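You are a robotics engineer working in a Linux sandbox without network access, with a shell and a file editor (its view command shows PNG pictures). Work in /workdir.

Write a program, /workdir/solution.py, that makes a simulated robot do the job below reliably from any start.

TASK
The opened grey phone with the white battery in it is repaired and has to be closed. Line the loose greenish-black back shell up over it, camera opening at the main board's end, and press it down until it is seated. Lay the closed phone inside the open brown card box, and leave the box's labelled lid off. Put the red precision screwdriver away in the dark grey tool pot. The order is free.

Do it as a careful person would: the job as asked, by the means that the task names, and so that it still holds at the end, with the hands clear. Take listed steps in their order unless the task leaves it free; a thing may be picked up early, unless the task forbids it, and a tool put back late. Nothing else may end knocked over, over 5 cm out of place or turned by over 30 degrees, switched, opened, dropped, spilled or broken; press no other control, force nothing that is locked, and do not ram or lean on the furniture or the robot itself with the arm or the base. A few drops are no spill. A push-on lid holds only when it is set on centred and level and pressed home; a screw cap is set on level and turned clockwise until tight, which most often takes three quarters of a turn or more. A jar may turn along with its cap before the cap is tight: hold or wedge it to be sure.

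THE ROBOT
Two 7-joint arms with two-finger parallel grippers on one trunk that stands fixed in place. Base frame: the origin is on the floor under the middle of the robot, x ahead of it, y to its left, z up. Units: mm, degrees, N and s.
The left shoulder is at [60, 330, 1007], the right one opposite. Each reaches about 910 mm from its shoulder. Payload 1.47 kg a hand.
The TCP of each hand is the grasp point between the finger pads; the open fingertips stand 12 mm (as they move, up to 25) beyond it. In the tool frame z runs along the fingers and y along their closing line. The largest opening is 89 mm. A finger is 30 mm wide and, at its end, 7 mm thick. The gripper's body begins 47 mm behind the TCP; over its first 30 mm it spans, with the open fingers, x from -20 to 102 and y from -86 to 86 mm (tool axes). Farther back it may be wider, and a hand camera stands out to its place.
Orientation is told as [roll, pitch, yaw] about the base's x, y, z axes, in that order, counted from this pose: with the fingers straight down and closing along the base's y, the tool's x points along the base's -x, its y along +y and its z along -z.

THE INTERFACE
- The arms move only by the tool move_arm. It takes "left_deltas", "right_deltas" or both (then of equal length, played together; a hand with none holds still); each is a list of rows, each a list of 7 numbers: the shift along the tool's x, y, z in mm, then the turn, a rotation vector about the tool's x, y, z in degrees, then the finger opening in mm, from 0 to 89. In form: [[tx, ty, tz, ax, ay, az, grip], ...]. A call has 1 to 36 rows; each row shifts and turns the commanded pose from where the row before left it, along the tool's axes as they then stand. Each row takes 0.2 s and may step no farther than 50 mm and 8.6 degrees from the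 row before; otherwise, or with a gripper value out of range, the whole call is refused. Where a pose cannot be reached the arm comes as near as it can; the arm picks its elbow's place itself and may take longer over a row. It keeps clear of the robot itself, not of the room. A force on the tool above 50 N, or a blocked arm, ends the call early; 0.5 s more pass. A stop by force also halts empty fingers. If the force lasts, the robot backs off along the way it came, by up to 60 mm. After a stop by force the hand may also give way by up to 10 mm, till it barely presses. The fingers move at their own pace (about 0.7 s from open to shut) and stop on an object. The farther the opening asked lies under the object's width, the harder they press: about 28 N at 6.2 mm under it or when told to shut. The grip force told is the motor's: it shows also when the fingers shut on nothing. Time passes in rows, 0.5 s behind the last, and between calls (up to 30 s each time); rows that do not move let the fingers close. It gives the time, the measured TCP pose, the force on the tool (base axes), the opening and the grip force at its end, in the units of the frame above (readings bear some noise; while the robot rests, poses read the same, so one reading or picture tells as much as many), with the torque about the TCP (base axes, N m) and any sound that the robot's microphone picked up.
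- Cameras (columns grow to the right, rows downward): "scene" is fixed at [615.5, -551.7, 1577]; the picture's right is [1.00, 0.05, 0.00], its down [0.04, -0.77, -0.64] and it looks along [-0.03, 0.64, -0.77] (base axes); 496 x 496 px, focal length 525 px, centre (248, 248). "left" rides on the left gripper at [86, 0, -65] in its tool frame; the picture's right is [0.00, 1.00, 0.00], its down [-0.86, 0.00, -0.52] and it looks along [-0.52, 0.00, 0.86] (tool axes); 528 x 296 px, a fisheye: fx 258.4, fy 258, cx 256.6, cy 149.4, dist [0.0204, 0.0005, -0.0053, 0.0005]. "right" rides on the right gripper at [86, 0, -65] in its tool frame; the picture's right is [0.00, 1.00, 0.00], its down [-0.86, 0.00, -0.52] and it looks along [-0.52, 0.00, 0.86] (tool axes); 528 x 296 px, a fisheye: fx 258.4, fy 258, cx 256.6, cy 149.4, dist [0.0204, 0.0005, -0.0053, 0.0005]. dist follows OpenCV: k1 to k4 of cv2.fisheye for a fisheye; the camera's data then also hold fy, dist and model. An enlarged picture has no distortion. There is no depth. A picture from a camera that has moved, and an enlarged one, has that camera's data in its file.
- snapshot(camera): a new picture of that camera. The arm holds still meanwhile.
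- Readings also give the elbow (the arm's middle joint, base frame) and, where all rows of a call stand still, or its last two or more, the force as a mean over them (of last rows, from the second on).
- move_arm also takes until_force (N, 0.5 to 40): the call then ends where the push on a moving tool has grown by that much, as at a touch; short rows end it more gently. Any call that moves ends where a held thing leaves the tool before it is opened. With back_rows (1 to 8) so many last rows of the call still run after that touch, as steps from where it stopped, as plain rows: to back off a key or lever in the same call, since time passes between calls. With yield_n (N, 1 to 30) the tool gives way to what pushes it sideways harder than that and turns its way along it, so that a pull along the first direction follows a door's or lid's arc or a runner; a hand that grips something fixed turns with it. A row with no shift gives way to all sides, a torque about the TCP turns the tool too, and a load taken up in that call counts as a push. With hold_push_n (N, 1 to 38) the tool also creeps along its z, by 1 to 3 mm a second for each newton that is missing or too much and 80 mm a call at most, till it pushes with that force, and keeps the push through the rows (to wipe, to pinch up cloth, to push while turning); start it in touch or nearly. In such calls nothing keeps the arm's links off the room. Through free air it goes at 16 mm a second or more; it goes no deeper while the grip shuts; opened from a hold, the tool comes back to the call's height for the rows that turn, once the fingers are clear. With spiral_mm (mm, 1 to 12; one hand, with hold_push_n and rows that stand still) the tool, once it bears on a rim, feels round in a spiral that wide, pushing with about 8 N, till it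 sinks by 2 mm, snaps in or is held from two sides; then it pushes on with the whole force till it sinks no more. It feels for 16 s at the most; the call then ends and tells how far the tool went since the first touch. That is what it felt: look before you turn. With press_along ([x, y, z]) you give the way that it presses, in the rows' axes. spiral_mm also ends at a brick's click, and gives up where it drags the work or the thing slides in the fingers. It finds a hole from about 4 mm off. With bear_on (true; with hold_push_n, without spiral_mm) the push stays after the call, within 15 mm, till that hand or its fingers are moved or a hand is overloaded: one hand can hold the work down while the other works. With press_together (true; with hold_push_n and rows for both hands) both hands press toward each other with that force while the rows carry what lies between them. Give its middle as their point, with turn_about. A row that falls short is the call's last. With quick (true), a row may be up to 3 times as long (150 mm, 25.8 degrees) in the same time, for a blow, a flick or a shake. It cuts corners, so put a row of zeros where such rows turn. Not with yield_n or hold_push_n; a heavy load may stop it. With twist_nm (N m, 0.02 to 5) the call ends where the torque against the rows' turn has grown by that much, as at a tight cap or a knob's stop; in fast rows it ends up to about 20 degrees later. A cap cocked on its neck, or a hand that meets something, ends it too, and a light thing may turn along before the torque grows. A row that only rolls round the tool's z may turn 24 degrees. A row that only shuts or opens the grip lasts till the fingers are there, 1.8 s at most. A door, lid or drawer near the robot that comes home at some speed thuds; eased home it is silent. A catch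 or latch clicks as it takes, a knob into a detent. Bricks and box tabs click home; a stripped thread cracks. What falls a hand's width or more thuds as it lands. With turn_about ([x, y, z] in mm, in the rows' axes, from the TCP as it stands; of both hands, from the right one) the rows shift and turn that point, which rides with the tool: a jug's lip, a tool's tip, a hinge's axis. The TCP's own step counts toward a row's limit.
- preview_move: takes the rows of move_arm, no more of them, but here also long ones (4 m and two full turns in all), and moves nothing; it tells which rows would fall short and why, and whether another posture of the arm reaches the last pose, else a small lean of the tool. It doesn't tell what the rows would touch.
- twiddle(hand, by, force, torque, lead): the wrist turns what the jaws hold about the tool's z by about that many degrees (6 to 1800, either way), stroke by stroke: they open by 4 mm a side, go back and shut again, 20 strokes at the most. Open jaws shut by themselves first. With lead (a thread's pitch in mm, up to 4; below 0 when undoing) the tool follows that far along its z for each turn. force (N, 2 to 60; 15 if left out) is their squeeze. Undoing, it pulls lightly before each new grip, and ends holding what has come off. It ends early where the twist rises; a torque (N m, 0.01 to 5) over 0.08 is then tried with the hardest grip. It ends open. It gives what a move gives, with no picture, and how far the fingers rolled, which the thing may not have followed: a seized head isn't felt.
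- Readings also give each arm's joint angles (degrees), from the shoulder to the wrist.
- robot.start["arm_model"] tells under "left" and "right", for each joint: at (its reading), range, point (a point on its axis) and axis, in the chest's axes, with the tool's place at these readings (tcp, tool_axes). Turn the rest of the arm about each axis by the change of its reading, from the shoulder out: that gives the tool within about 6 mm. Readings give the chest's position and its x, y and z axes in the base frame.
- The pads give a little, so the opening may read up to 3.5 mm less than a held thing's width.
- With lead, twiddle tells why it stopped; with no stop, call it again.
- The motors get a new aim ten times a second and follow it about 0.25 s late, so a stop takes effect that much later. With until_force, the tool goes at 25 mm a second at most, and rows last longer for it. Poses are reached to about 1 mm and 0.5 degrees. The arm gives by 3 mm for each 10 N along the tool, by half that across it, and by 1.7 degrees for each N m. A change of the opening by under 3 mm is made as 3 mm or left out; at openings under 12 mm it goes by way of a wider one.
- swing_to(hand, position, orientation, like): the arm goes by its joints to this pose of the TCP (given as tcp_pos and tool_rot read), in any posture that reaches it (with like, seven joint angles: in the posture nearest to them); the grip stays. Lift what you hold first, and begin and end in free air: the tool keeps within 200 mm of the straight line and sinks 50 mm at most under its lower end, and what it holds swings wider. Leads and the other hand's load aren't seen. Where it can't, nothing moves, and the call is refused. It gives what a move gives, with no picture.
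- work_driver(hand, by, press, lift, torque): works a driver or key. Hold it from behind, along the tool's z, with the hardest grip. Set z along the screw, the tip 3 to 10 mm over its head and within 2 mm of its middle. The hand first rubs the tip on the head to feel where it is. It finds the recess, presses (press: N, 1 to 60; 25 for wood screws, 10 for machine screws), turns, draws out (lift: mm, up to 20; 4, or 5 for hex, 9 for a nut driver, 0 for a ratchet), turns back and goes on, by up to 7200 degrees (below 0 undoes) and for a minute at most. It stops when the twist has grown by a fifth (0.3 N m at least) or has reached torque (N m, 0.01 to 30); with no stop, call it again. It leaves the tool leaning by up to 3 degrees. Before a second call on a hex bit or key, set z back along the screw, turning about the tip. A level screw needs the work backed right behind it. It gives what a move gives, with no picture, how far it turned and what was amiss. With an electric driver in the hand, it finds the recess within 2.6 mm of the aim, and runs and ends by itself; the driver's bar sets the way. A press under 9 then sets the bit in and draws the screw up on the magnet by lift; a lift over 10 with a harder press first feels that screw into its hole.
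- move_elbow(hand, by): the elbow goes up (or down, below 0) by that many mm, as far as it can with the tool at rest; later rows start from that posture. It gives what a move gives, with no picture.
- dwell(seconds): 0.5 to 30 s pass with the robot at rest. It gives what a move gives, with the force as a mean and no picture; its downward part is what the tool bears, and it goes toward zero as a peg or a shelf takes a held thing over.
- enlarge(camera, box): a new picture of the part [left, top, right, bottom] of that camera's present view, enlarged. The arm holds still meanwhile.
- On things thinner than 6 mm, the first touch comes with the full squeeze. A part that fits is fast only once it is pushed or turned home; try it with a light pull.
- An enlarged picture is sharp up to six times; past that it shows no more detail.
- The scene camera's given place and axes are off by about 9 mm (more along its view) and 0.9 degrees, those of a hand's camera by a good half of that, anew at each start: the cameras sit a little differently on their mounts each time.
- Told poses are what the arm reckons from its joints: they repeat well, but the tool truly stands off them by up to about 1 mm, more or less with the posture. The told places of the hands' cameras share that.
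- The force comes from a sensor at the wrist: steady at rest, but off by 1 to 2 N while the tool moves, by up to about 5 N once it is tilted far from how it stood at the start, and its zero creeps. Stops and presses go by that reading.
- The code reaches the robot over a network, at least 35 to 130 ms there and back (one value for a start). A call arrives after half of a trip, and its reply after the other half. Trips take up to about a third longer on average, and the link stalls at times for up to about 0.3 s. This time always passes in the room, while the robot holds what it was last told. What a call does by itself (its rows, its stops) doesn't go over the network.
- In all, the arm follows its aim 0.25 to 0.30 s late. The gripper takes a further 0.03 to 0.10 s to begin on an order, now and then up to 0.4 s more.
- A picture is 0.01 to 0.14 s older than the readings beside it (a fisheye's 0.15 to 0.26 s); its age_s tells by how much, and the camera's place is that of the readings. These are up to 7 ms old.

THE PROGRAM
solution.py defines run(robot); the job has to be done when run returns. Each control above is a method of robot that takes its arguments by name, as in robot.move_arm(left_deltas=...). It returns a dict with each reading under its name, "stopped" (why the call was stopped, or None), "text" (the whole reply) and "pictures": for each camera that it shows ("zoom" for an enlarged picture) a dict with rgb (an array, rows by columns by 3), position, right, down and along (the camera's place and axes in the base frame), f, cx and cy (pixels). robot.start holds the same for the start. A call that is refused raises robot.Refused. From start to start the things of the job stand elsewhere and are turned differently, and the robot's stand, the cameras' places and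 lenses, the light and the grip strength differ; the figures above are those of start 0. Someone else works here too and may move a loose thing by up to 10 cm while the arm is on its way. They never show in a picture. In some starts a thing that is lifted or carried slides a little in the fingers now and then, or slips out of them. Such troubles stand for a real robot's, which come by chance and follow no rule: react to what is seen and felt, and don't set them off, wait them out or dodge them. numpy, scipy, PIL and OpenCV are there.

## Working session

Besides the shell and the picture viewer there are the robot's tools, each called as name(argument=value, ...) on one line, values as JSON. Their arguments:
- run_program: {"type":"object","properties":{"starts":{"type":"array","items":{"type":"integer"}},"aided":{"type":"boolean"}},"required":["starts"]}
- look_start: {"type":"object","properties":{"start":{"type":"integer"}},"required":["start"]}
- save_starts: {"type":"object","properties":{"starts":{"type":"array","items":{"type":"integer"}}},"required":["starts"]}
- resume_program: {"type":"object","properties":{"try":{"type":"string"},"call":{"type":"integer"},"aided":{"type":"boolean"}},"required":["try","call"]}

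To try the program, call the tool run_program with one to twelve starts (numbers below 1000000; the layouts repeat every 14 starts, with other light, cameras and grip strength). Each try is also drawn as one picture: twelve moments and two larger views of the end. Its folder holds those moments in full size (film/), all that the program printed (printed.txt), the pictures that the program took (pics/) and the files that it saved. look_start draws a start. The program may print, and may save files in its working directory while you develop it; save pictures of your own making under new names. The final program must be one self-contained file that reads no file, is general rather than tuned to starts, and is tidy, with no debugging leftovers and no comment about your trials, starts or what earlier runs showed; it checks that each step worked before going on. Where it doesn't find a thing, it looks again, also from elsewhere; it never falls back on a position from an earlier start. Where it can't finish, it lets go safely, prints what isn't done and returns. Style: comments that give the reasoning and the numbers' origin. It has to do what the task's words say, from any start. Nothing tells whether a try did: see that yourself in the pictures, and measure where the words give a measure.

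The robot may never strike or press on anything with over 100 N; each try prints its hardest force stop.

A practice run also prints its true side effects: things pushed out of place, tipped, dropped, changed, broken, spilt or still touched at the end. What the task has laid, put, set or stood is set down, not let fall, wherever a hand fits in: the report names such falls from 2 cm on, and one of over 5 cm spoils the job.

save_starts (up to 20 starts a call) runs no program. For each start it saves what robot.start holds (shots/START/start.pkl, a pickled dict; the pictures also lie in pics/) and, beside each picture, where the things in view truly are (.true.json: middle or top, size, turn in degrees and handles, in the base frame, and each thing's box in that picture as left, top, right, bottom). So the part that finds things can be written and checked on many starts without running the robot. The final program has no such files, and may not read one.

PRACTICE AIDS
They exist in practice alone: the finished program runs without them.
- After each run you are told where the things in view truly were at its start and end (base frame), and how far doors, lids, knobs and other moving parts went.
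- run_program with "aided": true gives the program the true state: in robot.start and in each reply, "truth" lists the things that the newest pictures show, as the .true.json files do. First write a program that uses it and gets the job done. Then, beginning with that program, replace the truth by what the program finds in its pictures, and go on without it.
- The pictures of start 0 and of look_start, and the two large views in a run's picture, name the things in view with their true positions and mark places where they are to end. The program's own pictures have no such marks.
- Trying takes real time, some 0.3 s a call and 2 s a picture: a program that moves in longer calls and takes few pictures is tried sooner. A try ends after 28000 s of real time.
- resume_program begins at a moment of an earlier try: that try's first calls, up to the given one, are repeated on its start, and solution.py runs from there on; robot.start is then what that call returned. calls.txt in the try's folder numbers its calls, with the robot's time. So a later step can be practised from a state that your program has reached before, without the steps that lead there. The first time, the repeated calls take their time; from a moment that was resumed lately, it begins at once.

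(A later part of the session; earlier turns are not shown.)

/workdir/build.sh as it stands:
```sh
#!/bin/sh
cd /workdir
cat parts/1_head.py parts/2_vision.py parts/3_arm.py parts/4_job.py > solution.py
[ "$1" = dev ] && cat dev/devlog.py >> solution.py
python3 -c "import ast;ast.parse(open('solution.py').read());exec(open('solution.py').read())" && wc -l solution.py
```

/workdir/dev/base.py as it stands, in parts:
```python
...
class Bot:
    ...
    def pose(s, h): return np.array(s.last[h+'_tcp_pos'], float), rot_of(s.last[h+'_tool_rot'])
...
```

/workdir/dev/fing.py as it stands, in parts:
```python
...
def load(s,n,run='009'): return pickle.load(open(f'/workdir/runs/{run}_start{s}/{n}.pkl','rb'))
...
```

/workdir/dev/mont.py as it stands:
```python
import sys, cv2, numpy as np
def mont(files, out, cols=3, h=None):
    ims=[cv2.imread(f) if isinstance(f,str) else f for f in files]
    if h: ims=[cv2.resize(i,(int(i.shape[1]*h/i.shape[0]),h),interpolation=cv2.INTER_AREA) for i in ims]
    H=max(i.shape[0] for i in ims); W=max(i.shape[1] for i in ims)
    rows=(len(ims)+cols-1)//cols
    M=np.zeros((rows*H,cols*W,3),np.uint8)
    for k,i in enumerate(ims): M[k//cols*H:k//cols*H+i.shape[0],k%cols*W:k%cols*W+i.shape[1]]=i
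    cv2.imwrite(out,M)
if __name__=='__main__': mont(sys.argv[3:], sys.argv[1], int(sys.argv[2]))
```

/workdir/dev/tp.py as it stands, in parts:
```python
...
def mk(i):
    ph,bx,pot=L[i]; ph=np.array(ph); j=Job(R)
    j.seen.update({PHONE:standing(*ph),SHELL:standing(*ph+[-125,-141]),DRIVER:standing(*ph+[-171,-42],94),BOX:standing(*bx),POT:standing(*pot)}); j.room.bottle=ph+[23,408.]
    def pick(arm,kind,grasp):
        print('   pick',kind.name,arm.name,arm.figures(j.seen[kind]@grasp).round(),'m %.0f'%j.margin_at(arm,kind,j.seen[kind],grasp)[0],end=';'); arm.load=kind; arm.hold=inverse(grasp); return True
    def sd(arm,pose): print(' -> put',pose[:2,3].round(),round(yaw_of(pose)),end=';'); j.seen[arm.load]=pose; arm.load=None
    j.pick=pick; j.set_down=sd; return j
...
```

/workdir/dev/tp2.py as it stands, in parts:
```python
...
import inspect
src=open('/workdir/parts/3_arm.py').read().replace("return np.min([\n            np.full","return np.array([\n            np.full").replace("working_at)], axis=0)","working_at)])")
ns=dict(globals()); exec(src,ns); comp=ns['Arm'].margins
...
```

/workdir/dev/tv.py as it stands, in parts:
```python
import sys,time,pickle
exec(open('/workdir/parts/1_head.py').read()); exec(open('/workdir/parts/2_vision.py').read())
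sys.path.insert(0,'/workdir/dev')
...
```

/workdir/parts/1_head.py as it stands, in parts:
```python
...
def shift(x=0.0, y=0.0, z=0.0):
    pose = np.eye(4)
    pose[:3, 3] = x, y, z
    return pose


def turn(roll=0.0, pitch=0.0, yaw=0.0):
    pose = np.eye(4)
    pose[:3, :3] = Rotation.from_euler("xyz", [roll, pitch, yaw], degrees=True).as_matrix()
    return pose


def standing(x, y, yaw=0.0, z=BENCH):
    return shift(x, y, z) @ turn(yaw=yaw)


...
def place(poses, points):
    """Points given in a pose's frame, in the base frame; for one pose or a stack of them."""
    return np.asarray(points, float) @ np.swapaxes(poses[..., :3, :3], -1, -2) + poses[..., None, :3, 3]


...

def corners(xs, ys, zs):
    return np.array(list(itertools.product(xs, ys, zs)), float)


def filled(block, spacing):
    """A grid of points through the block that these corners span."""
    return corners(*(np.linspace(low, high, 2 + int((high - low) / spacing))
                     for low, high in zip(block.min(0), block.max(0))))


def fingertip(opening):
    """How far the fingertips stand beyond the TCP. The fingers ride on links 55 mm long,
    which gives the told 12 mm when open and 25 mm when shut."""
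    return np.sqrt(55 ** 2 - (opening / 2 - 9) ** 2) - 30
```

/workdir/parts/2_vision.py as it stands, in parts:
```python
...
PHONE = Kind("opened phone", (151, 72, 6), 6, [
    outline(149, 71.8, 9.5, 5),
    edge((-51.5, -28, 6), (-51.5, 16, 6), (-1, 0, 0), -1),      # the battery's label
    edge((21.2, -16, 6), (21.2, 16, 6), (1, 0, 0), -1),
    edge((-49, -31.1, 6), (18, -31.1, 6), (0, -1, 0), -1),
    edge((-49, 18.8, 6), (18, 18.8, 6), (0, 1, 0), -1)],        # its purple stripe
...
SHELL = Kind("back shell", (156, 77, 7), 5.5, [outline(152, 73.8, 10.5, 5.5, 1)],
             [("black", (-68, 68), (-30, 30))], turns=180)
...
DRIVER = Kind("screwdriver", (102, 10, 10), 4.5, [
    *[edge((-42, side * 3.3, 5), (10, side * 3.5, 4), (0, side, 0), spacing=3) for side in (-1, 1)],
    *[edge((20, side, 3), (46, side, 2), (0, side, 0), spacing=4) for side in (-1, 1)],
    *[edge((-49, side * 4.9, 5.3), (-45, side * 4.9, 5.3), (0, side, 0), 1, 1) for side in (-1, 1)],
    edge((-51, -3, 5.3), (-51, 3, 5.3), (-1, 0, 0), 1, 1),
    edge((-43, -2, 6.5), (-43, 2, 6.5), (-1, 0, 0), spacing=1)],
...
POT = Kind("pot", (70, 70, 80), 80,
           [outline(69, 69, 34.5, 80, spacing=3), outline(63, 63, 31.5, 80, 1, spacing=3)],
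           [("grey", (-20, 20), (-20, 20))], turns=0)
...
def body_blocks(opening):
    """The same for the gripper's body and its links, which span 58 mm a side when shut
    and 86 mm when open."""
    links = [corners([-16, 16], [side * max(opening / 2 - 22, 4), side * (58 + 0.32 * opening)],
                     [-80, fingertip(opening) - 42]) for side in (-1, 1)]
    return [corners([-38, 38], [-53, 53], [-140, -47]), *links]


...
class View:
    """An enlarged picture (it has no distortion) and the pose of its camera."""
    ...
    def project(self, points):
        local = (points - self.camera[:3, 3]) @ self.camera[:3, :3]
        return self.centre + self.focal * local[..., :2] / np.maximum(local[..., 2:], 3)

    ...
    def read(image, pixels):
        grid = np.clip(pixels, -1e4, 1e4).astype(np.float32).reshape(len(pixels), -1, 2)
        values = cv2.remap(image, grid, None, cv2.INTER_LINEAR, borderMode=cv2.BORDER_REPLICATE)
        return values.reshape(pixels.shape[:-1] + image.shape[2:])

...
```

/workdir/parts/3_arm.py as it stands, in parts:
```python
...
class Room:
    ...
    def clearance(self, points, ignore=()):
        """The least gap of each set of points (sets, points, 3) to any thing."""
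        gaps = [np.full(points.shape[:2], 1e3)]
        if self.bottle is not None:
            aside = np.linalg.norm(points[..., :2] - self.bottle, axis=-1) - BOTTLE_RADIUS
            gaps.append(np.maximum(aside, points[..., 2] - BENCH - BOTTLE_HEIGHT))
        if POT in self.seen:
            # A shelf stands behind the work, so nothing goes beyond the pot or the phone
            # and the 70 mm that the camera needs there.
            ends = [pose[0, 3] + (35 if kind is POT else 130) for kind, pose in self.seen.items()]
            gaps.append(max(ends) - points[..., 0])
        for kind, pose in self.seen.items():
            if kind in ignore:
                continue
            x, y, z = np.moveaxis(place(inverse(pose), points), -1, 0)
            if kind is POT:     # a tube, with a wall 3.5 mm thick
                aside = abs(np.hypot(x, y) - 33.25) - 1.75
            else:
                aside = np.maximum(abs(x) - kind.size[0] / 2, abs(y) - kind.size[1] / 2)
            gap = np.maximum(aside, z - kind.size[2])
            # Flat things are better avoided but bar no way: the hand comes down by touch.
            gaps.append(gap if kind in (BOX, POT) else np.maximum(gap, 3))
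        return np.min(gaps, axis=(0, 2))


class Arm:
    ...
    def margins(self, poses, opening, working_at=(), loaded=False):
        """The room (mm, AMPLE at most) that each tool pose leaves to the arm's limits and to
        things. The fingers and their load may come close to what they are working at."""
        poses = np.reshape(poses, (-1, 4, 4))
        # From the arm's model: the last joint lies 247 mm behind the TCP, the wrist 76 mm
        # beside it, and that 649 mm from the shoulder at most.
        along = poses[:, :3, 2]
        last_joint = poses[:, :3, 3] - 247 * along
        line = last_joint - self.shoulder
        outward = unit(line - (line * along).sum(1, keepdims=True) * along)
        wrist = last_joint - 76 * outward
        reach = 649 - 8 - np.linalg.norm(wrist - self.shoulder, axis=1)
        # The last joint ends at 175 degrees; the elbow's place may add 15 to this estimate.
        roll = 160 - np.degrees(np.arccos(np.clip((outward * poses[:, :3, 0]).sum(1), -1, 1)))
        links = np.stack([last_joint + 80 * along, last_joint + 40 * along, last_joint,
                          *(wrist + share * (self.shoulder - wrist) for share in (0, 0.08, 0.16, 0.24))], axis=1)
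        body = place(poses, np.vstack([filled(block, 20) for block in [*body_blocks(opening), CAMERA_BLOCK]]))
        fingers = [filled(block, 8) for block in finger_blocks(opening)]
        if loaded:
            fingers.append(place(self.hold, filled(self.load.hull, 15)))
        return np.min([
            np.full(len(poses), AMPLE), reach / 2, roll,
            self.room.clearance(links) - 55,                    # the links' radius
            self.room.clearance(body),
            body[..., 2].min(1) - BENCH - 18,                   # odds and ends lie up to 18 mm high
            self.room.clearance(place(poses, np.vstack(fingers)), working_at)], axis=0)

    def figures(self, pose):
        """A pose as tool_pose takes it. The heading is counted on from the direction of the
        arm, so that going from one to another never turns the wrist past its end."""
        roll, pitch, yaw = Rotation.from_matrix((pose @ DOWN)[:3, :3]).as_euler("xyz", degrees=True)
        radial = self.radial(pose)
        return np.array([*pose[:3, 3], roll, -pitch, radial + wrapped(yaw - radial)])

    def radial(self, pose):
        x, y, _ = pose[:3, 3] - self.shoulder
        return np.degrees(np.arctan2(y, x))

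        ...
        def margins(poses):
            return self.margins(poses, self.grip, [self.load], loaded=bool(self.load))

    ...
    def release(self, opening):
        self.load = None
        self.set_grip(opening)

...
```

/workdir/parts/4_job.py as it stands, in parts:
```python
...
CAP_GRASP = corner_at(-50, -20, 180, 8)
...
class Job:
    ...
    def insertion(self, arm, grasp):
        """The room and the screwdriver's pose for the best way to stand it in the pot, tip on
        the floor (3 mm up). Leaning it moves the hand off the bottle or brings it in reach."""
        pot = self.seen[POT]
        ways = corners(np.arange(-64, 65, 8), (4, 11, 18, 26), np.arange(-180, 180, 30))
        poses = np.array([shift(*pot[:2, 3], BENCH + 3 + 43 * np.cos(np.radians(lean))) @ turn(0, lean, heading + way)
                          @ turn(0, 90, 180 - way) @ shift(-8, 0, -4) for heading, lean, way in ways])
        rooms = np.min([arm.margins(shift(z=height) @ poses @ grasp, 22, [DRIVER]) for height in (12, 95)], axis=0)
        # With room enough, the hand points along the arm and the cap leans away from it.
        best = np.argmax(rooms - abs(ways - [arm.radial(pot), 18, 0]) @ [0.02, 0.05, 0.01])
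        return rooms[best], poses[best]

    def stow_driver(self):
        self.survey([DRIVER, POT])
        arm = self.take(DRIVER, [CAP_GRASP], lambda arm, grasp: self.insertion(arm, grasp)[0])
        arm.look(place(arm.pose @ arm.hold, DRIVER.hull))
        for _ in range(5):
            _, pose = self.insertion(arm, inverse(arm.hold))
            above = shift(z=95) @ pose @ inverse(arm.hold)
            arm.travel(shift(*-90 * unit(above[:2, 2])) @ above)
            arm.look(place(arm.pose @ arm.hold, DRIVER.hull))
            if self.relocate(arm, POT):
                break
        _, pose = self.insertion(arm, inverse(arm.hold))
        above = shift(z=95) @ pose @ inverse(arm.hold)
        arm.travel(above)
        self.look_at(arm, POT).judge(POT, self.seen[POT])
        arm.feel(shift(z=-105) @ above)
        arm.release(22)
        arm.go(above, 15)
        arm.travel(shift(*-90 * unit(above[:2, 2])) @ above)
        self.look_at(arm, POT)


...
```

View /workdir/viz/a.png

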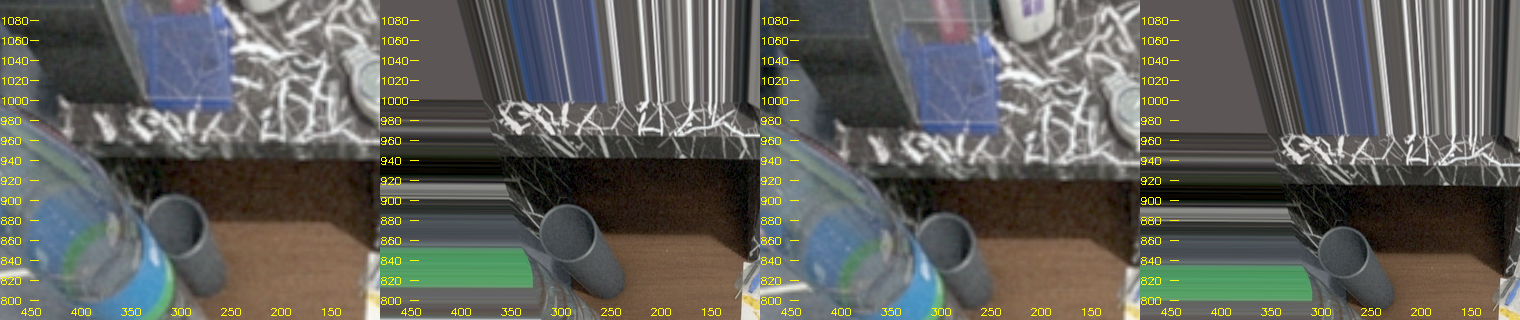

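```bash
cd /workdir && python3 - <<'E'
p='parts/2_vision.py'; s=open(p).read()
s=s.replace('''    """The same for the gripper's body and its links, which span 58 mm a side when shut
    and 86 mm when open."""''','''    """The same for the gripper's body, whose corners are cut off, and for its links, which
    span 58 mm a side when shut and 86 mm when open."""''')
s=s.replace('''                     [-80, fingertip(opening) - 42]) for side in (-1, 1)]
    return [corners([-38, 38], [-53, 53], [-140, -47]), *links]''','''                     [-68, fingertip(opening) - 42]) for side in (-1, 1)]
    return [corners([-38, 38], [-32, 32], [-140, -47]), corners([-23, 23], [-53, 53], [-140, -47]), *links]''')
open(p,'w').write(s)
p='parts/3_arm.py'; s=open(p).read()
s=s.replace('''            # A shelf stands behind the work, so nothing goes beyond the pot or the phone
            # and the 70 mm that the camera needs there.
            ends = [pose[0, 3] + (35 if kind is POT else 130) for kind, pose in self.seen.items()]''','''            # A shelf stands behind the work, so the hand goes no more than 10 mm beyond the
            # pot, or beyond another thing and the 50 mm that the camera needs there.
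            ends = [pose[0, 3] + (45 if kind is POT else 130) for kind, pose in self.seen.items()]''')
open(p,'w').write(s)
p='parts/4_job.py'; s=open(p).read()
a=s.index('        pot = self.seen[POT]\n        ways ='); b=s.index('    def stow_driver')
s=s[:a]+'''        pot = self.seen[POT]
        # Headings of the hand, leans, ways of leaning, and whether the shaft passes the rim
        # (34 mm above its middle) as far out as it may: 22 mm, 6 mm clear of the wall.
        ways = corners(np.arange(-64, 65, 4), (4, 11, 18, 26), np.arange(-120, 121, 20), (0, 1))
        poses = np.array([standing(*pot[:2, 3], heading + way)
                          @ shift(out * (22 - 34 * np.tan(np.radians(lean))), 0, 3 + 43 * np.cos(np.radians(lean)))
                          @ turn(pitch=lean) @ turn(0, 90, 180 - way) @ shift(-8, 0, -4) for heading, lean, way, out in ways])
        rooms = np.min([arm.margins(shift(z=height) @ poses @ grasp, 16, [DRIVER]) for height in (12, 95)], axis=0)
        # With room enough, the hand points along the arm and the cap leans away from it.
        best = np.argmax(rooms - abs(ways - [arm.radial(pot), 18, 0, 0]) @ [0.02, 0.05, 0.01, 2])
        return rooms[best], poses[best]

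'''+s[b:]
s=s.replace("arm.release(22)","arm.release(16)")
open(p,'w').write(s)
E
cd dev; python3 tp.py | cut -c1-250 | grep -o -E "^[0-9]+ +pick back shell right \[[^]]*\]|pick screwdriver (left|right) [^;]*; pot.*|FAILED.*" | paste - - | tr -s ' '
```

```text
0 pick back shell right [ 636. -270. 772. -0. 31. 0.]	Traceback (most recent call last):
  File "/workdir/dev/tp.py", line 24, in <module>
    a=j.take(DRIVER,[CAP_GRASP],lambda arm,g:j.insertion(arm,g)[0]); m,p=j.insertion(a,CAP_GRASP); print(' pot m %.0f'%m,a.figures(p@CAP_GRASP).round(),'%.0fs'%(time.time()-t))
  File "<string>", line 143, in take
  File "/workdir/dev/tp.py", line 24, in <lambda>
    a=j.take(DRIVER,[CAP_GRASP],lambda arm,g:j.insertion(arm,g)[0]); m,p=j.insertion(a,CAP_GRASP); print(' pot m %.0f'%m,a.figures(p@CAP_GRASP).round(),'%.0fs'%(time.time()-t))
                                             ~~~~~~~~~~~^^^^^^^
  File "<string>", line 339, in insertion
TypeError: corners() takes 3 positional arguments but 4 were given
```

```bash
cd /workdir && python3 - <<'E'
p='parts/1_head.py'; s=open(p).read()
s=s.replace('''def corners(xs, ys, zs):
    return np.array(list(itertools.product(xs, ys, zs)), float)''','''def corners(*axes):
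    """Every combination of the values given for each axis."""
    return np.array(list(itertools.product(*axes)), float)''')
s=s.replace('''def filled(block, spacing):
    """A grid of points through the block that these corners span."""
    return corners(*(np.linspace(low, high, 2 + int((high - low) / spacing))
                     for low, high in zip(block.min(0), block.max(0))))''','''def wire_frame(block, spacing):
    """Points along the edges of the block that these corners span."""
    low, high = block.min(0), block.max(0)
    grid = corners(*(np.linspace(a, b, 2 + int((b - a) / spacing)) for a, b in zip(low, high)))
    return grid[((grid == low) | (grid == high)).sum(1) >= 2]''')
open(p,'w').write(s)
for p in ('parts/3_arm.py','parts/4_job.py'):
    s=open(p).read().replace('filled(','wire_frame('); open(p,'w').write(s)
E
cd dev; python3 tp.py | grep -o -E "^[0-9]+ +pick back shell right \[[^]]*\]|pick screwdriver (left|right) [^;]*; pot.*|FAILED.*" | paste - - | tr -s ' '
```

```text
0 pick back shell right [ 636. -270. 772. -0. 31. 0.]	pick screwdriver left [ 522. -186. 778. -0. -20. -160.] m 15; pot m 15 [860. 152. 851. -0. 59. -4.] 4s
1 pick back shell right [ 681. -170. 772. -0. 45. -0.]	pick screwdriver left [ 662. -56. 778. -0. -20. -160.] m 15; pot m 15 [831. 228. 851. -0. 59. -8.] 4s
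2 pick back shell right [ 686. -220. 772. -0. 31. 0.]	pick screwdriver left [ 630. -121. 778. -0. -20. -180.] m 11; pot m 15 [839. 160. 851. 0. 59. -12.] 4s
3 pick back shell right [ 636. -220. 772. -0. 31. 0.]	pick screwdriver left [ 612. -136. 778. -0. -20. -160.] m 15; pot m 15 [855. 181. 851. 0. 59. -12.] 4s
4 pick back shell right [ 636. -270. 772. -0. 31. 0.]	pick screwdriver right [ 597. -215. 778. -0. -20. -86.] m 15; pot m 15 [750. 89. 851. 0. 59. 32.] 2s
5 pick back shell right [ 636. -220. 772. -0. 31. 0.]	pick screwdriver right [ 597. -165. 778. -0. -20. -86.] m 15; pot m 15 [741. 124. 851. 0. 59. 32.] 2s
6 pick back shell right [ 636. -220. 772. -0. 31. 0.]	pick screwdriver right [ 597. -165. 778. -0. -20. -86.] m 15; pot m 8 [765. 180. 847. -11. 72. 62.] 2s
7 pick back shell right [ 636. -270. 772. -0. 31. 0.]	pick screwdriver right [ 597. -215. 778. -0. -20. -86.] m 15; pot m 11 [804. 112. 849. -7. 67. 46.] 2s
8 pick back shell right [ 636. -220. 772. -0. 31. 0.]	FAILED no hand can bring the screwdriver to its place
9 pick back shell right [ 686. -220. 772. -0. 31. 0.]	pick screwdriver left [ 660. -91. 778. -0. -20. -180.] m 15; pot m 14 [904. 178. 851. 0. 59. -12.] 4s
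10 pick back shell right [ 636. -220. 772. -0. 31. 0.]	pick screwdriver left [ 582. -136. 778. -0. -20. -160.] m 15; pot m 6 [893. 262. 848. 12. 70. 25.] 4s
11 pick back shell right [ 636. -270. 772. -0. 31. 0.]	pick screwdriver right [ 597. -215. 778. -0. -20. -86.] m 15; pot m 8 [784. 153. 847. -11. 72. 58.] 2s
12 pick back shell right [ 586. -220. 772. -0. 31. 0.]	pick screwdriver right [ 547. -165. 778. -0. -20. -86.] m 15; pot m 15 [686. 130. 851. 0. 59. 36.] 2s
13 pick back shell right [ 636. -220. 772. -0. 31. 0.]	pick screwdriver right [ 597. -165. 778. -0. -20. -86.] m 15; pot m 9 [746. 203. 848. 12. 70. 13.] 3s
```

```bash
cd /workdir/dev && cat > tp2.py <<'E'
from tp import *
src=open('/workdir/parts/3_arm.py').read().replace("return np.min([\n            np.full","return np.array([\n            np.full").replace("working_at)], axis=0)","working_at)])")
ns=dict(globals()); exec(src,ns); comp=ns['Arm'].margins
for i in (8,):
    j=mk(i); del j.seen[SHELL]; j.seen.pop(PHONE); a=j.arms[1]; pot=j.seen[POT]
    ways = corners(np.arange(-64, 65, 4), (4, 11, 18, 26,32), np.arange(-120, 121, 15),(0,1))
    poses = np.array([standing(*pot[:2, 3], heading + way) @ shift(out * (22 - 34 * np.tan(np.radians(lean))), 0, 3 + 43 * np.cos(np.radians(lean))) @ turn(pitch=lean) @ turn(0, 90, 180 - way) @ shift(-8, 0, -4) for heading, lean, way, out in ways])
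    for H in ((12,95),(18,95),(95,)):
      C=np.min([comp(a,shift(z=h)@poses@CAP_GRASP,16,[DRIVER]) for h in H],axis=0)
      print(i,H,'reach/2 roll links body low fingers')
      for k in np.argsort(-C.min(0))[:5]: print(ways[k],C[1:,k].round(),a.figures(poses[k]@CAP_GRASP).round())
E
python3 tp2.py
```

```text
8 (12, 95) reach/2 roll links body low fingers
[ 36.  18. -90.   1.] [ 2. 94. 50. -0. 59.  0.] [901. 288. 844.  44.  63.  -4.]
[  44.    4. -120.    1.] [ 2. 76. 59. -1. 68.  6.] [893. 284. 847.  11.  72.  34.]
[ 36.  26. -90.   0.] [ -1. 100.  52.  -1.  47.   0.] [899. 291. 839.  55.  58. -14.]
[ 28.  26. -60.   1.] [ -1. 115.  26.   0.  61.  -0.] [909. 297. 844.  36.  50.  -4.]
[ 40.  11. -90.   1.] [-1. 87. 51.  1. 65.  3.] [903. 289. 847.  30.  67.  12.]
8 (18, 95) reach/2 roll links body low fingers
[ 28.  32. -75.   0.] [  1. 116.  40.   1.  50.  -0.] [903. 292. 837.  51.  49. -17.]
[ 24.  32. -60.   0.] [ -0. 124.  23.   0.  59.   2.] [907. 297. 840.  40.  45. -11.]
[ 24.  32. -60.   1.] [ -0. 124.  24.   1.  59.   1.] [907. 296. 840.  40.  45. -11.]
[ 36.  18. -90.   1.] [ 2. 94. 50. -0. 65.  5.] [901. 288. 844.  44.  63.  -4.]
[ 36.  26. -90.   0.] [ -0. 100.  52.  -1.  53.   2.] [899. 291. 839.  55.  58. -14.]
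8 (95,) reach/2 roll links body low fingers
[ 32.  32. -90.   1.] [  5. 113.  53.   3. 120.  18.] [899. 287. 834.  61.  53. -24.]
[ 32.  32. -90.   0.] [  5. 113.  52.   2. 120.  18.] [899. 288. 834.  61.  53. -24.]
[  40.   18. -105.    1.] [  2.  94.  62.   2. 136.  20.] [898. 284. 842.  50.  67.  -7.]
[ 28.  32. -75.   1.] [  3. 122.  40.   2. 127.  14.] [904. 291. 837.  51.  49. -17.]
[  36.   32. -105.    1.] [  6. 102.  62.   2. 114.  22.] [895. 284. 831.  73.  58. -31.]
```

```bash
cd /workdir && sed -i 's/return rooms\[best\], poses\[best\]/return rooms[best] + 4, poses[best]/' parts/4_job.py && ./build.sh dev
```

```text
1120 solution.py
```

run_program(starts=[0], aided=true)

```text
start 0: the program ran to its end; ended at 471 s after 312 calls; force stops 0; side effects: none; picture: runs/010_start0/film.png
truly, at the start (base frame, mm): opened grey phone middle [765.0, -129.0, 753.0], turned -90.0 degrees; brown card job box top [511.0, 153.0, 752.0], turned 84.0 degrees; red precision screwdriver middle [594.0, -171.0, 754.0], turned 0.0 degrees; grey tool pot middle [874.0, 151.0, 790.0], turned 39.0 degrees; brown card job box middle [511.0, 153.0, 767.0], turned 84.0 degrees; blue bottle cap middle [788.0, 279.0, 1061.0], turned -50.0 degrees
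truly, at the end (base frame, mm): opened grey phone middle [512.0, 154.0, 757.0], turned -6.0 degrees; brown card job box top [511.0, 152.0, 752.0], turned 84.0 degrees; red precision screwdriver middle [566.0, -136.0, 754.0], turned -54.0 degrees; grey tool pot middle [874.0, 151.0, 790.0], turned 39.0 degrees; brown card job box lid middle [580.0, 400.0, 758.0], turned -90.0 degrees; blue bottle cap middle [788.0, 279.0, 1061.0], turned -50.0 degrees; black main board middle [517.0, 204.0, 759.0], turned -6.0 degrees
truly, parts that move: grey phone power key slides from 0 (shut) to 1 (open) mm: -0 at the start, -0 to -0 on the way, -0 at the end; black phone power key slides from 0 (shut) to 1 (open) mm: -0 at the start, -0 to -0 on the way, -0 at the end
Done: close the phone. Done: lay the phone in the box. Trouble (put the screwdriver in the pot): the screwdriver doesn't lie still within reach. Trouble (put the screwdriver in the pot): the screwdriver doesn't lie still within reach. | 59 pics 559 s real
```

```bash
cd /workdir && head -115 runs/010_start0/log.txt | cut -c1-190; python3 dev/mont.py viz/a.png 4 runs/010_start0/v{02,04,07,08,09,12,13,14,15,16,17,18}.jpg
```

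```text
0  #0 travel l [ 420.  440. 1110.   -0.   15.   -0.] n 25 m 15 top 1110
6  #1 travel r [ 560. -160. 1100.   -0.   31.   -0.] n 27 m 15 top 1108
12 calib right True [ 3.5 -5.9  6.6]
12  v2 find screwdriver 0.88 c0.81 (593.7 -168.1 750.0 y93.2)  T[594, -171, 754] y0.0 t88 z[745.0, 762.0]
12  v2 find opened phone 0.90 c0.72 (764.8 -127.9 750.0 y-0.2)  T[765, -129, 753] y-90.0 t0 z[750.0, 756.0]
12  v2 find box 0.92 c0.75 (513.0 155.5 751.1 y83.4) 
12  v2 find back shell 0.76 c0.42 ring 0.09/0.00 (638.7 -266.2 750.7 y-0.3)  T[640, -270, 754] y-90.0 t0 z[750.0, 757.0]
12  v2 find pot 0.92 c0.99 (874.2 150.0 751.0 y0.0)  T[874, 151, 790] y39.0 t0 z[750.0, 830.0]
12  #4 travel r [ 420. -440. 1110.   -0.   15.    0.] n 8 m 15 top 1110
26  #5 travel l [ 560.  160. 1100.   -0.   31.    0.] n 8 m 15 top 1109
29 calib left True [0.8 4.8 3. ]
29 PICK back shell right
29  #8 travel l [ 420.  440. 1110.   -0.   15.   -0.] n 8 m 15 top 1110
32  #9 travel r [ 635. -266.  818.   -0.   31.   -0.] n 11 m 15 top 1084
36  v5 judge back shell 0.75 c0.70 ring 0.67/0.00 (640.7 -269.4 748.9 y-0.3)  T[640, -270, 754] y-90.0 t0 z[750.0, 757.0]
36  v6 find back shell 0.81 c0.72 ring 0.48/0.00 (640.0 -269.5 748.7 y-0.1)  T[640, -270, 754] y-90.0 t0 z[750.0, 757.0]
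38   #13 r at [ 634.5 -265.7  816.7    0.1   30.8   -0.3] F [-0.7  0.  -0.5] w 86.0  
42   #15 r at [ 636.6 -270.3  769.1   -0.    31.1   -0.3] F [-0.8  0.1  0.2] w 86.0 STOP stopped in row 10 (right hand): the force on the tool changed by as much as was asked; the commanded 
49  v7 judge back shell 0.93 c0.71 ring 0.67/0.00 (640.9 -270.3 747.4 y-0.3)  T[640, -270, 754] y-90.0 t0 z[750.0, 757.0]
51   #22 r at [ 636.3 -269.3  772.8   -0.    31.2    0.2] F [-0.5  0.2 -0.5] w 76.3  
52 picked True weight 0.5
52  #23 travel r [ 660. -127.  799.   -0.   31.   -0.] n 6 m 15 top 799
54  v8 hold 0.91 d [-0.3 -0.4 -1.5] [ 0.6  1.3 -0.5] (664.7 -127.6 773.8 y-0.7)  T[664, -127, 779] y-91.0 t0 z[776.0, 783.0]
54  v8 judge opened phone 0.83 c0.75 (764.6 -128.9 749.6 y0.3)  T[765, -129, 753] y-90.0 t0 z[750.0, 756.0]
54  #25 travel r [ 725. -129.  790.   -1.   32.    1.] n 3 m 10 top 796
56  v9 hold 0.91 d [-0.1  0.2 -0.3] [-0.1 -1.1 -0.2] (728.9 -130.2 765.1 y0.1)  T[728, -130, 771] y-90.0 t1 z[767.0, 775.0]
56  v9 fit opened phone 0.83 (765.5 -128.4 748.6 y0.2)  T[765, -129, 753] y-90.0 t0 z[750.0, 756.0]
64   #33 r at [ 761.6 -127.9  775.7   -0.5   31.1    1.5] F [-0.6  0.   0.3] w 76.3 STOP stopped in row 5 (right hand): the force on the tool changed by as much as was asked; the commanded p
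66   #34 r at [ 761.8 -128.7  775.6   -0.8   31.1    1.6] F [-0.7  0.2 -0.4] w 85.7  
68  v10 judge back shell 0.69 c0.90 ring 0.77/0.00 (765.8 -127.8 752.6 y0.5)  T[765, -128, 757] y-89.0 t0 z[754.0, 760.0]
68  v11 find back shell 0.84 c0.83 ring 0.53/0.00 (765.2 -127.9 751.9 y0.5)  T[765, -128, 757] y-89.0 t0 z[754.0, 760.0]
71   #38 r at [ 761.8 -128.1  820.8   -0.8   31.1    1.6] F [-0.8  0.  -0.6] w 0.0  
71  #38 travel r [ 774. -125.  812.   -0.   12.   16.] n 5 m 11 top 819
76   #41 r at [ 775.1 -125.2  787.    -0.1   11.9   16. ] F [-0.4  0.   0.6] w 0.0 STOP stopped in row 7 (right hand): the force on the tool changed by as much as was asked; the commanded po
80   #44 r at [ 775.  -125.2  786.7   -0.1   12.3   16.1] F [0.2 0.5 6.2] w 0.0  
81   #45 r at [ 775.4 -125.   786.6   -0.1   12.2   16. ] F [-2.3 -0.7  8.9] w 0.0  
82   #46 r at [ 775.4 -125.1  786.5   -0.1   12.4   16.1] F [-2.2 -0.2 10.6] w 0.0  
84   #47 r at [ 775.2 -125.2  786.5   -0.    12.7   16.1] F [-1.4 -0.3 11.9] w 0.0  
85   #48 r at [ 775.1 -125.2  786.5   -0.    12.9   16.1] F [-1.1 -0.3 13.6] w 0.0  
86   #49 r at [ 775.2 -125.1  786.4   -0.    12.9   16.1] F [-2.1 -0.7 15.7] w 0.0  
87   #50 r at [ 775.  -125.3  786.4   -0.    13.1   16.1] F [-1.1  0.2 17.8] w 0.0  
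88   #51 r at [ 774.8 -125.5  785.4   -0.    13.    16.1] F [-2.3 -0.8 18.2] w 0.0  snap
90   #52 r at [ 774.7 -125.5  785.4   -0.    13.1   16.1] F [-2.6 -0.3 20.1] w 0.0  
Done: close the phone.
93 PICK closed phone right
93  #54 travel r [ 722. -128.  817.   -0.   31.    0.] n 5 m 15 top 829
95  v12 judge closed phone 0.71 c0.91 ring 0.72/0.00 (765.5 -128.3 749.2 y0.6)  T[766, -128, 756] y-89.0 t0 z[752.0, 759.0]
95  v13 find closed phone 0.84 c0.91 ring 0.45/0.00 (765.3 -128.3 749.0 y0.7)  T[766, -128, 756] y-89.0 t0 z[752.0, 759.0]
98   #58 r at [ 721.8 -128.2  816.5    0.4   31.     0.3] F [-0.7  0.  -0.6] w 85.7  
107   #64 r at [ 721.3 -128.9  769.1   -0.    31.1    0.7] F [-1.   0.2  0.1] w 86.0 STOP stopped in row 10 (right hand): the force on the tool changed by as much as was asked; the commanded
109  v14 judge closed phone 0.75 c0.86 ring 0.71/0.00 (765.5 -128.4 748.9 y0.6)  T[766, -128, 756] y-89.0 t0 z[752.0, 759.0]
111   #68 r at [ 721.7 -129.   773.3   -0.    31.1    0.7] F [-1.  0.  0.] w 76.3  
113 picked True weight 1.7
113  #69 travel r [496.   9. 841.  -0.  21.  83.] n 14 m 12 top 841
116  v15 hold 0.89 d [ 0.6  0.1 -1.9] [ 0.1  1.  -0.1] (500.0 46.9 808.2 y83.3)  T[500, 47, 815] y-6.0 t10 z[798.0, 833.0]
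116  v15 judge box 0.98 c0.80 (511.5 155.7 748.3 y83.5)  T[511, 153, 767] y84.0 t0 z[750.0, 784.0]
116  #71 travel r [507. 117. 813.  -0.  22.  84.] n 5 m -14 top 835
119  v16 hold 0.82 d [-0.5 -0.1 -0.3] [ 0.6 -0.3  0.2] (511.8 157.2 782.1 y83.6)  T[512, 158, 790] y-6.0 t9 z[774.0, 805.0]
119  v16 fit box 0.80 (510.9 154.1 747.5 y83.5)  T[511, 153, 767] y84.0 t0 z[750.0, 784.0]
128   #79 r at [506.8 116.9 793.6  -0.5  21.9  83.7] F [0.3 0.2 0. ] w 76.3 STOP stopped in row 10 (right hand): the force on the tool changed by as much as was asked; the commanded pose now
129   #80 r at [506.8 116.8 794.1  -0.6  21.4  83.8] F [-0.1 -0.2 -0.4] w 78.5  
131  v17 judge box 0.01 c0.00 (510.2 151.6 747.1 y83.3)  T[511, 152, 767] y84.0 t0 z[750.0, 784.0]
131  v17 judge closed phone 0.79 c0.89 ring 0.37/0.00 (511.2 154.6 752.0 y83.8)  T[512, 154, 759] y-6.0 t0 z[756.0, 763.0]
Done: lay the phone in the box.
131 PICK screwdriver right
131  #82 travel r [ 594. -173.  823.   -0.   15.   93.] n 8 m 15 top 849
136  v18 judge screwdriver 0.73 c0.96 (593.2 -171.0 750.0 y93.6)  T[594, -171, 754] y0.0 t88 z[745.0, 762.0]
136  v19 find screwdriver 0.83 c0.98 (593.3 -171.7 749.7 y93.9)  T[594, -171, 754] y0.0 t88 z[745.0, 762.0]
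140   #86 r at [ 594.5 -173.6  823.     0.1   15.    93.3] F [-0.2 -0.1 -0.4] w 29.5  
149   #92 r at [ 593.6 -176.4  777.8   -0.2   14.8   93.9] F [-0.6 -0.1  0.4] w 29.5 STOP stopped in row 9 (right hand): the force on the tool changed by as much as was asked; the commanded 
155  v20 judge screwdriver 0.73 c0.97 (593.5 -173.6 749.8 y93.5)  T[594, -171, 754] y0.0 t88 z[745.0, 762.0]
157   #99 r at [ 593.8 -177.5  779.6   -0.    15.    93.9] F [-0.5  0.  -0.6] w 6.8  
159 picked True weight 0.2
159  #100 travel r [ 561. -141.  804.   -0.   15.   40.] n 7 m 15 top 804
165   #103 r at [ 560.7 -140.4  779.6    0.3   14.8   39.9] F [-0.2 -0.1 -0.4] w 6.8 STOP stopped in row 7 (right hand): the force on the tool changed by as much as was asked; the commanded 
167   #104 r at [ 560.7 -140.4  779.6    0.3   14.8   39.9] F [-0.3  0.  -0.4] w 30.1  
168 PICK screwdriver left
168  #105 travel r [ 420. -440. 1110.   -0.   15.    0.] n 11 m 15 top 1110
173  #106 travel l [ 530. -167.  823.   -0.  -20. -140.] n 22 m 15 top 1097
179  v21 judge screwdriver 0.56 c0.46 (563.1 -138.0 749.9 y39.8)  T[566, -136, 754] y-54.0 t88 z[745.0, 762.0]
179  v22 find screwdriver 0.66 c0.35 (562.8 -138.4 749.8 y40.3)  T[566, -136, 754] y-54.0 t88 z[745.0, 762.0]
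182   #110 l at [ 529.9 -167.   823.3   -0.   -19.8 -139.7] F [ 0.1 -0.1  0.2] w 30.1  
192   #116 l at [ 528.3 -167.2  778.3    0.   -20.1 -139.7] F [ 0.  -0.5  0.6] w 30.1 STOP stopped in row 9 (left hand): the force on the tool changed by as much as was asked; the commanded 
193  v23 judge screwdriver 0.02 c0.05 (562.8 -138.2 749.7 y39.9)  T[566, -136, 754] y-54.0 t88 z[745.0, 762.0]
194 picked False weight 0.0
194 PICK screwdriver left
194  #119 travel l [ 529. -167.  823.    0.  -20. -140.] n 1 m 15 top 823
198  v24 judge screwdriver 0.50 c0.36 (562.4 -138.3 749.3 y39.8)  T[566, -136, 754] y-54.0 t88 z[745.0, 762.0]
198  v25 find screwdriver 0.69 c0.35 (563.2 -138.1 749.5 y39.6)  T[566, -136, 754] y-54.0 t88 z[745.0, 762.0]
201   #123 l at [ 529.  -166.7  822.9    0.   -20.1 -139.7] F [0.  0.  0.1] w 29.5  
210   #129 l at [ 529.2 -166.2  778.1    0.   -20.  -140.7] F [0.  0.1 0.6] w 29.5 STOP stopped in row 8 (left hand): the force on the tool changed by as much as was asked; the commanded pos
216  v26 judge screwdriver 0.05 c0.11 (564.5 -136.9 749.1 y40.1)  T[566, -136, 754] y-54.0 t88 z[745.0, 762.0]
218 picked False weight 0.0
218 PICK screwdriver left
218  #136 travel l [ 529. -166.  823.   -0.  -20. -140.] n 1 m 15 top 823
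221  v27 judge screwdriver 0.52 c0.35 (562.9 -138.3 749.0 y39.9)  T[566, -136, 754] y-54.0 t88 z[745.0, 762.0]
221  v28 find screwdriver 0.52 c0.31 (563.4 -138.3 749.8 y39.8)  T[566, -136, 754] y-54.0 t88 z[745.0, 762.0]
224   #140 l at [ 528.6 -166.4  822.6   -0.2  -20.2 -140.7] F [0.  0.1 0. ] w 30.1  
233   #146 l at [ 528.9 -167.2  778.5   -0.2  -20.1 -140.2] F [0.1 0.4 0.5] w 30.1 STOP stopped in row 9 (left hand): the force on the tool changed by as much as was asked; the commanded pos
239  v29 judge screwdriver 0.01 c0.00 (560.1 -140.5 748.8 y40.0)  T[566, -136, 754] y-54.0 t88 z[745.0, 762.0]
241 picked False weight 0.0
241 PICK screwdriver left
241  #153 travel l [ 529. -167.  822.   -0.  -20. -140.] n 1 m 15 top 822
244  v30 judge screwdriver 0.50 c0.35 (563.0 -137.9 748.8 y39.9)  T[566, -136, 754] y-54.0 t88 z[745.0, 762.0]
244  v31 find screwdriver 0.56 c0.31 (563.2 -138.4 749.8 y39.4)  T[566, -136, 754] y-54.0 t88 z[745.0, 762.0]
248   #157 l at [ 529.  -166.6  822.4   -0.   -19.6 -140.1] F [ 0.2 -0.1 -0.2] w 30.4  
257   #163 l at [ 528.9 -165.9  778.3    0.1  -19.8 -140.4] F [ 0.2 -0.3  0.5] w 30.4 STOP stopped in row 8 (left hand): the force on the tool changed by as much as was asked; the commanded 
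263  v32 judge screwdriver 0.03 c0.06 (562.3 -138.5 749.9 y39.9)  T[566, -136, 754] y-54.0 t88 z[745.0, 762.0]
265 picked False weight 0.0
265 PICK screwdriver left
265  #170 travel l [ 529. -167.  823.   -0.  -20. -141.] n 1 m 15 top 823
268  v33 judge screwdriver 0.50 c0.36 (562.6 -138.3 749.1 y39.8)  T[566, -136, 754] y-54.0 t88 z[745.0, 762.0]
268  v34 find screwdriver 0.51 c0.29 (563.1 -137.9 749.7 y39.9)  T[566, -136, 754] y-54.0 t88 z[745.0, 762.0]
272   #174 l at [ 528.8 -166.2  823.5    0.4  -20.2 -140.3] F [-0.2 -0.2  0.1] w 30.1  
281   #180 l at [ 529.3 -166.7  778.4    0.1  -19.7 -140.4] F [-0.1  0.5  0.5] w 30.1 STOP stopped in row 9 (left hand): the force on the tool changed by as much as was asked; the commanded 
```

View /workdir/viz/a.png

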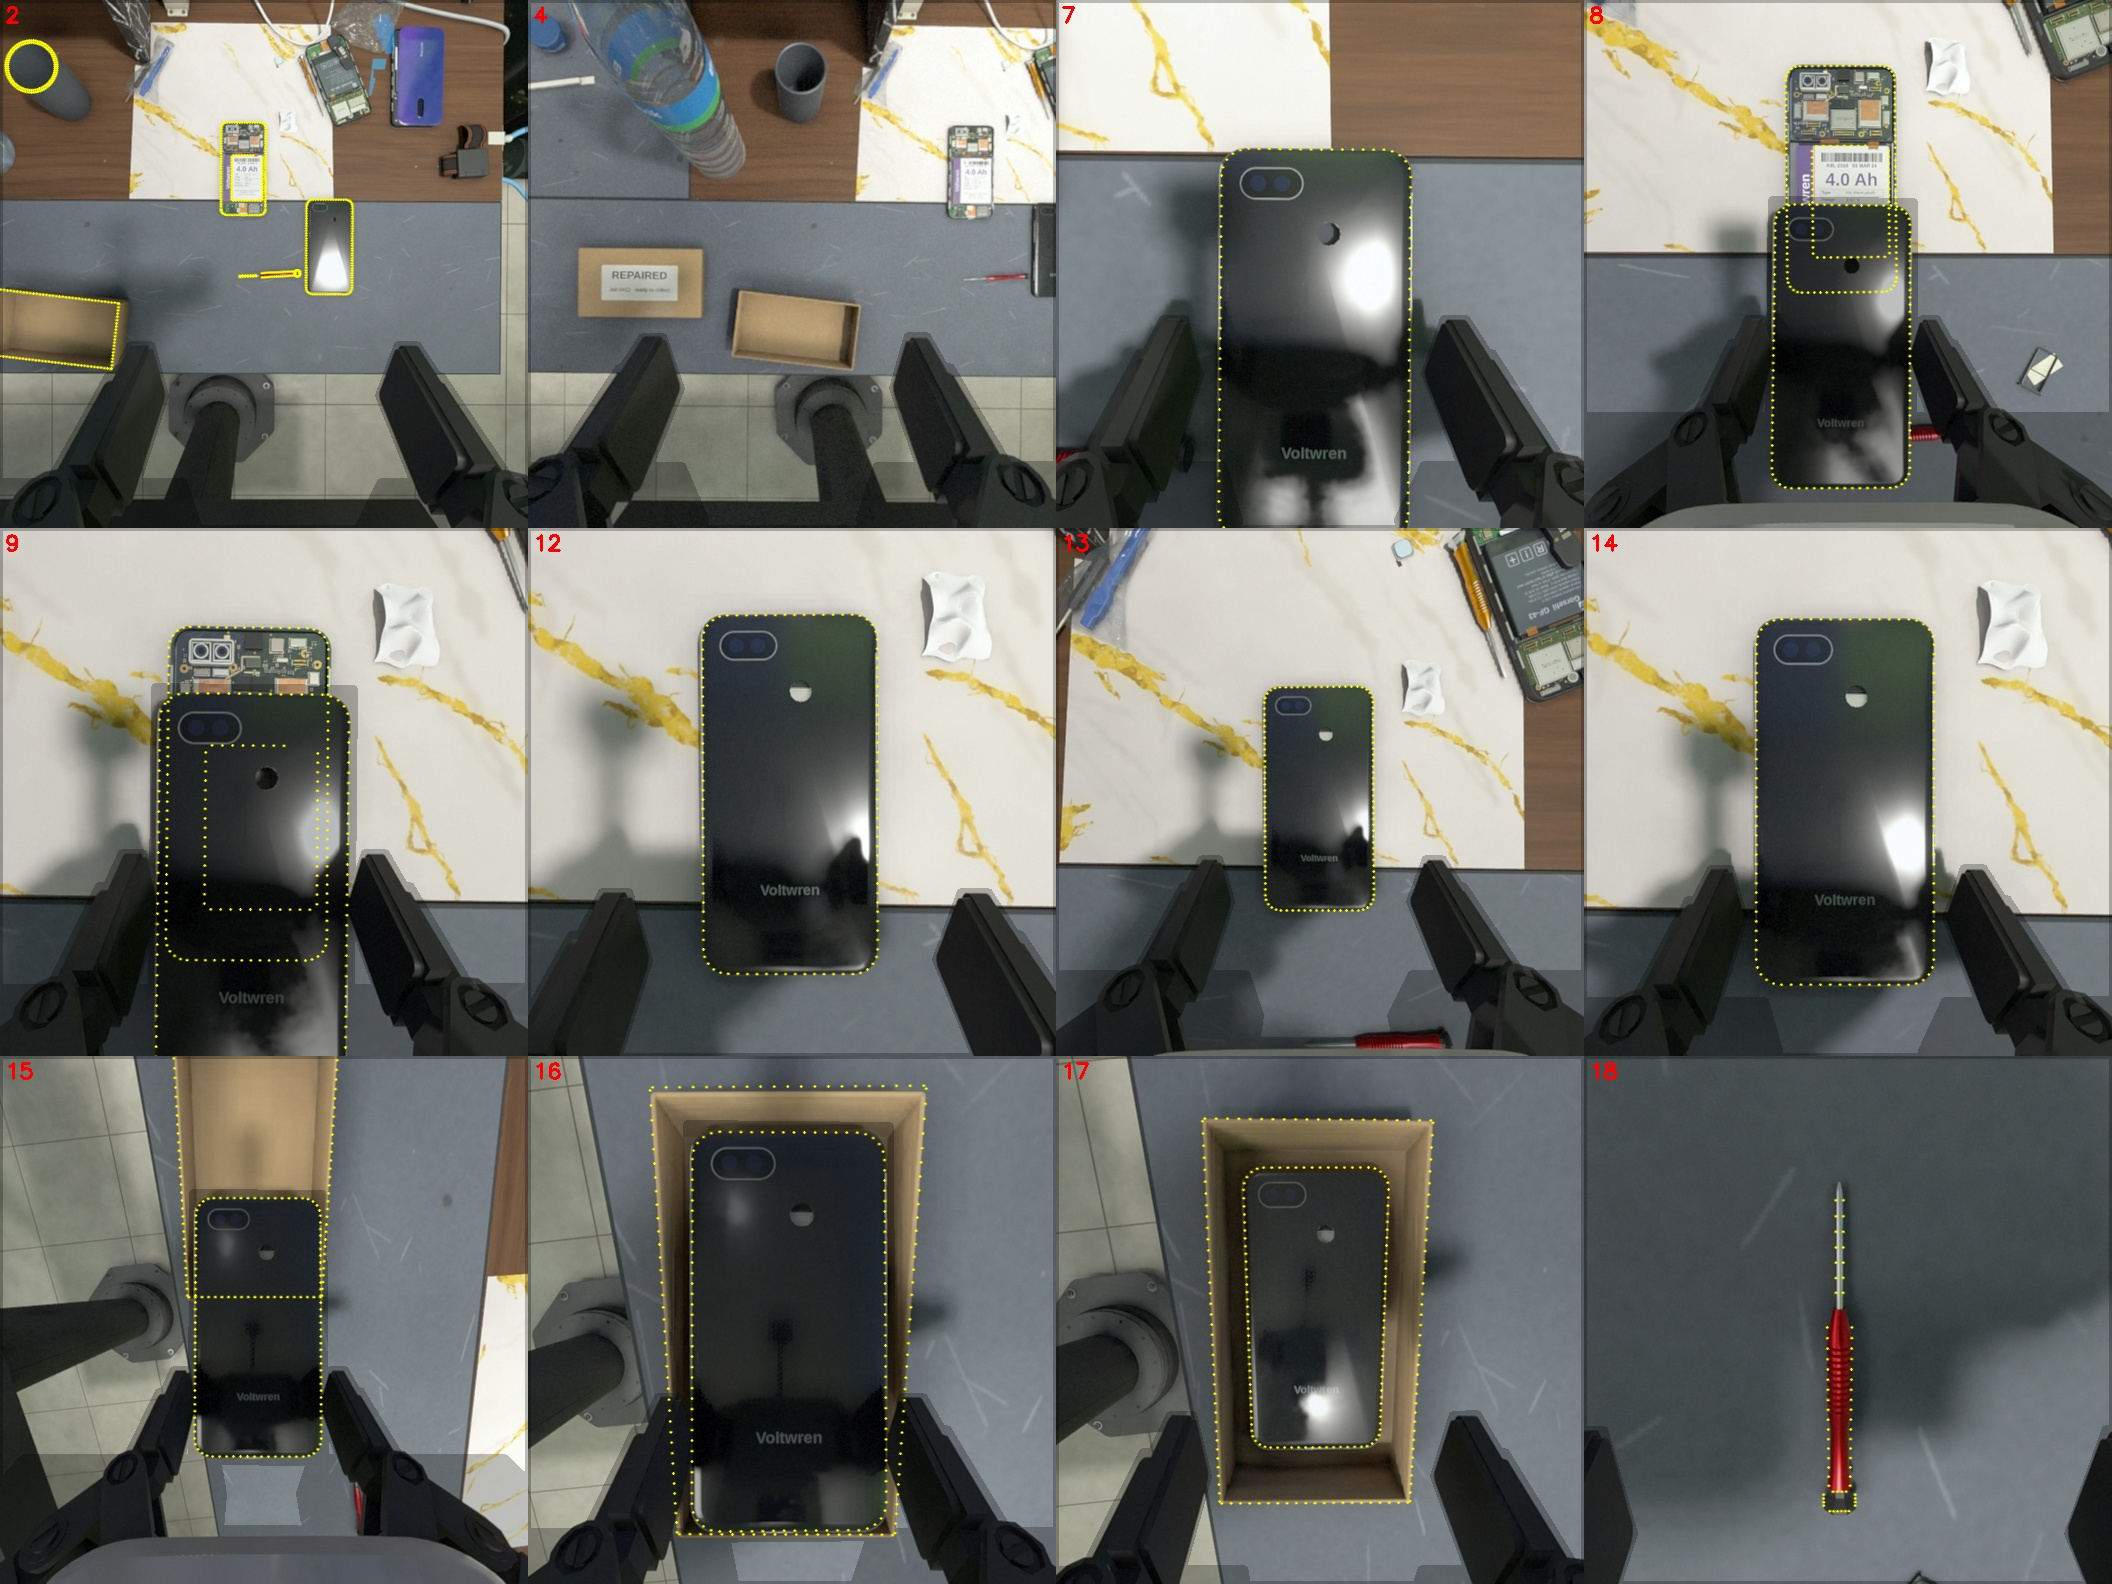

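```bash
cd /workdir && python3 dev/mont.py viz/a.png 3 runs/010_start0/v{20,21,23}.jpg; python3 - <<'E'
import pickle,numpy as np
for p in ('1_head','2_vision'): exec(open(f'/workdir/parts/{p}.py').read())
for n in (21,23):
    d=pickle.load(open(f'runs/010_start0/v{n}.pkl','rb')); v=View(d['pic'],d['camera']); P=d['seen']['screwdriver']
    print(v.read(d['pic']['rgb'],v.project(place(P,[(x,0,6) for x in range(-48,20,6)]))).tolist())
E
```

```text
[[13, 14, 14], [19, 21, 26], [77, 12, 17], [79, 10, 15], [83, 10, 16], [80, 9, 13], [78, 7, 11], [109, 13, 17], [152, 21, 27], [166, 25, 30], [74, 21, 25], [73, 80, 87]]
[[10, 12, 11], [17, 17, 17], [13, 3, 2], [78, 37, 42], [75, 28, 33], [84, 25, 33], [90, 26, 34], [136, 22, 29], [132, 20, 25], [123, 23, 30], [80, 50, 55], [73, 75, 77]]
```

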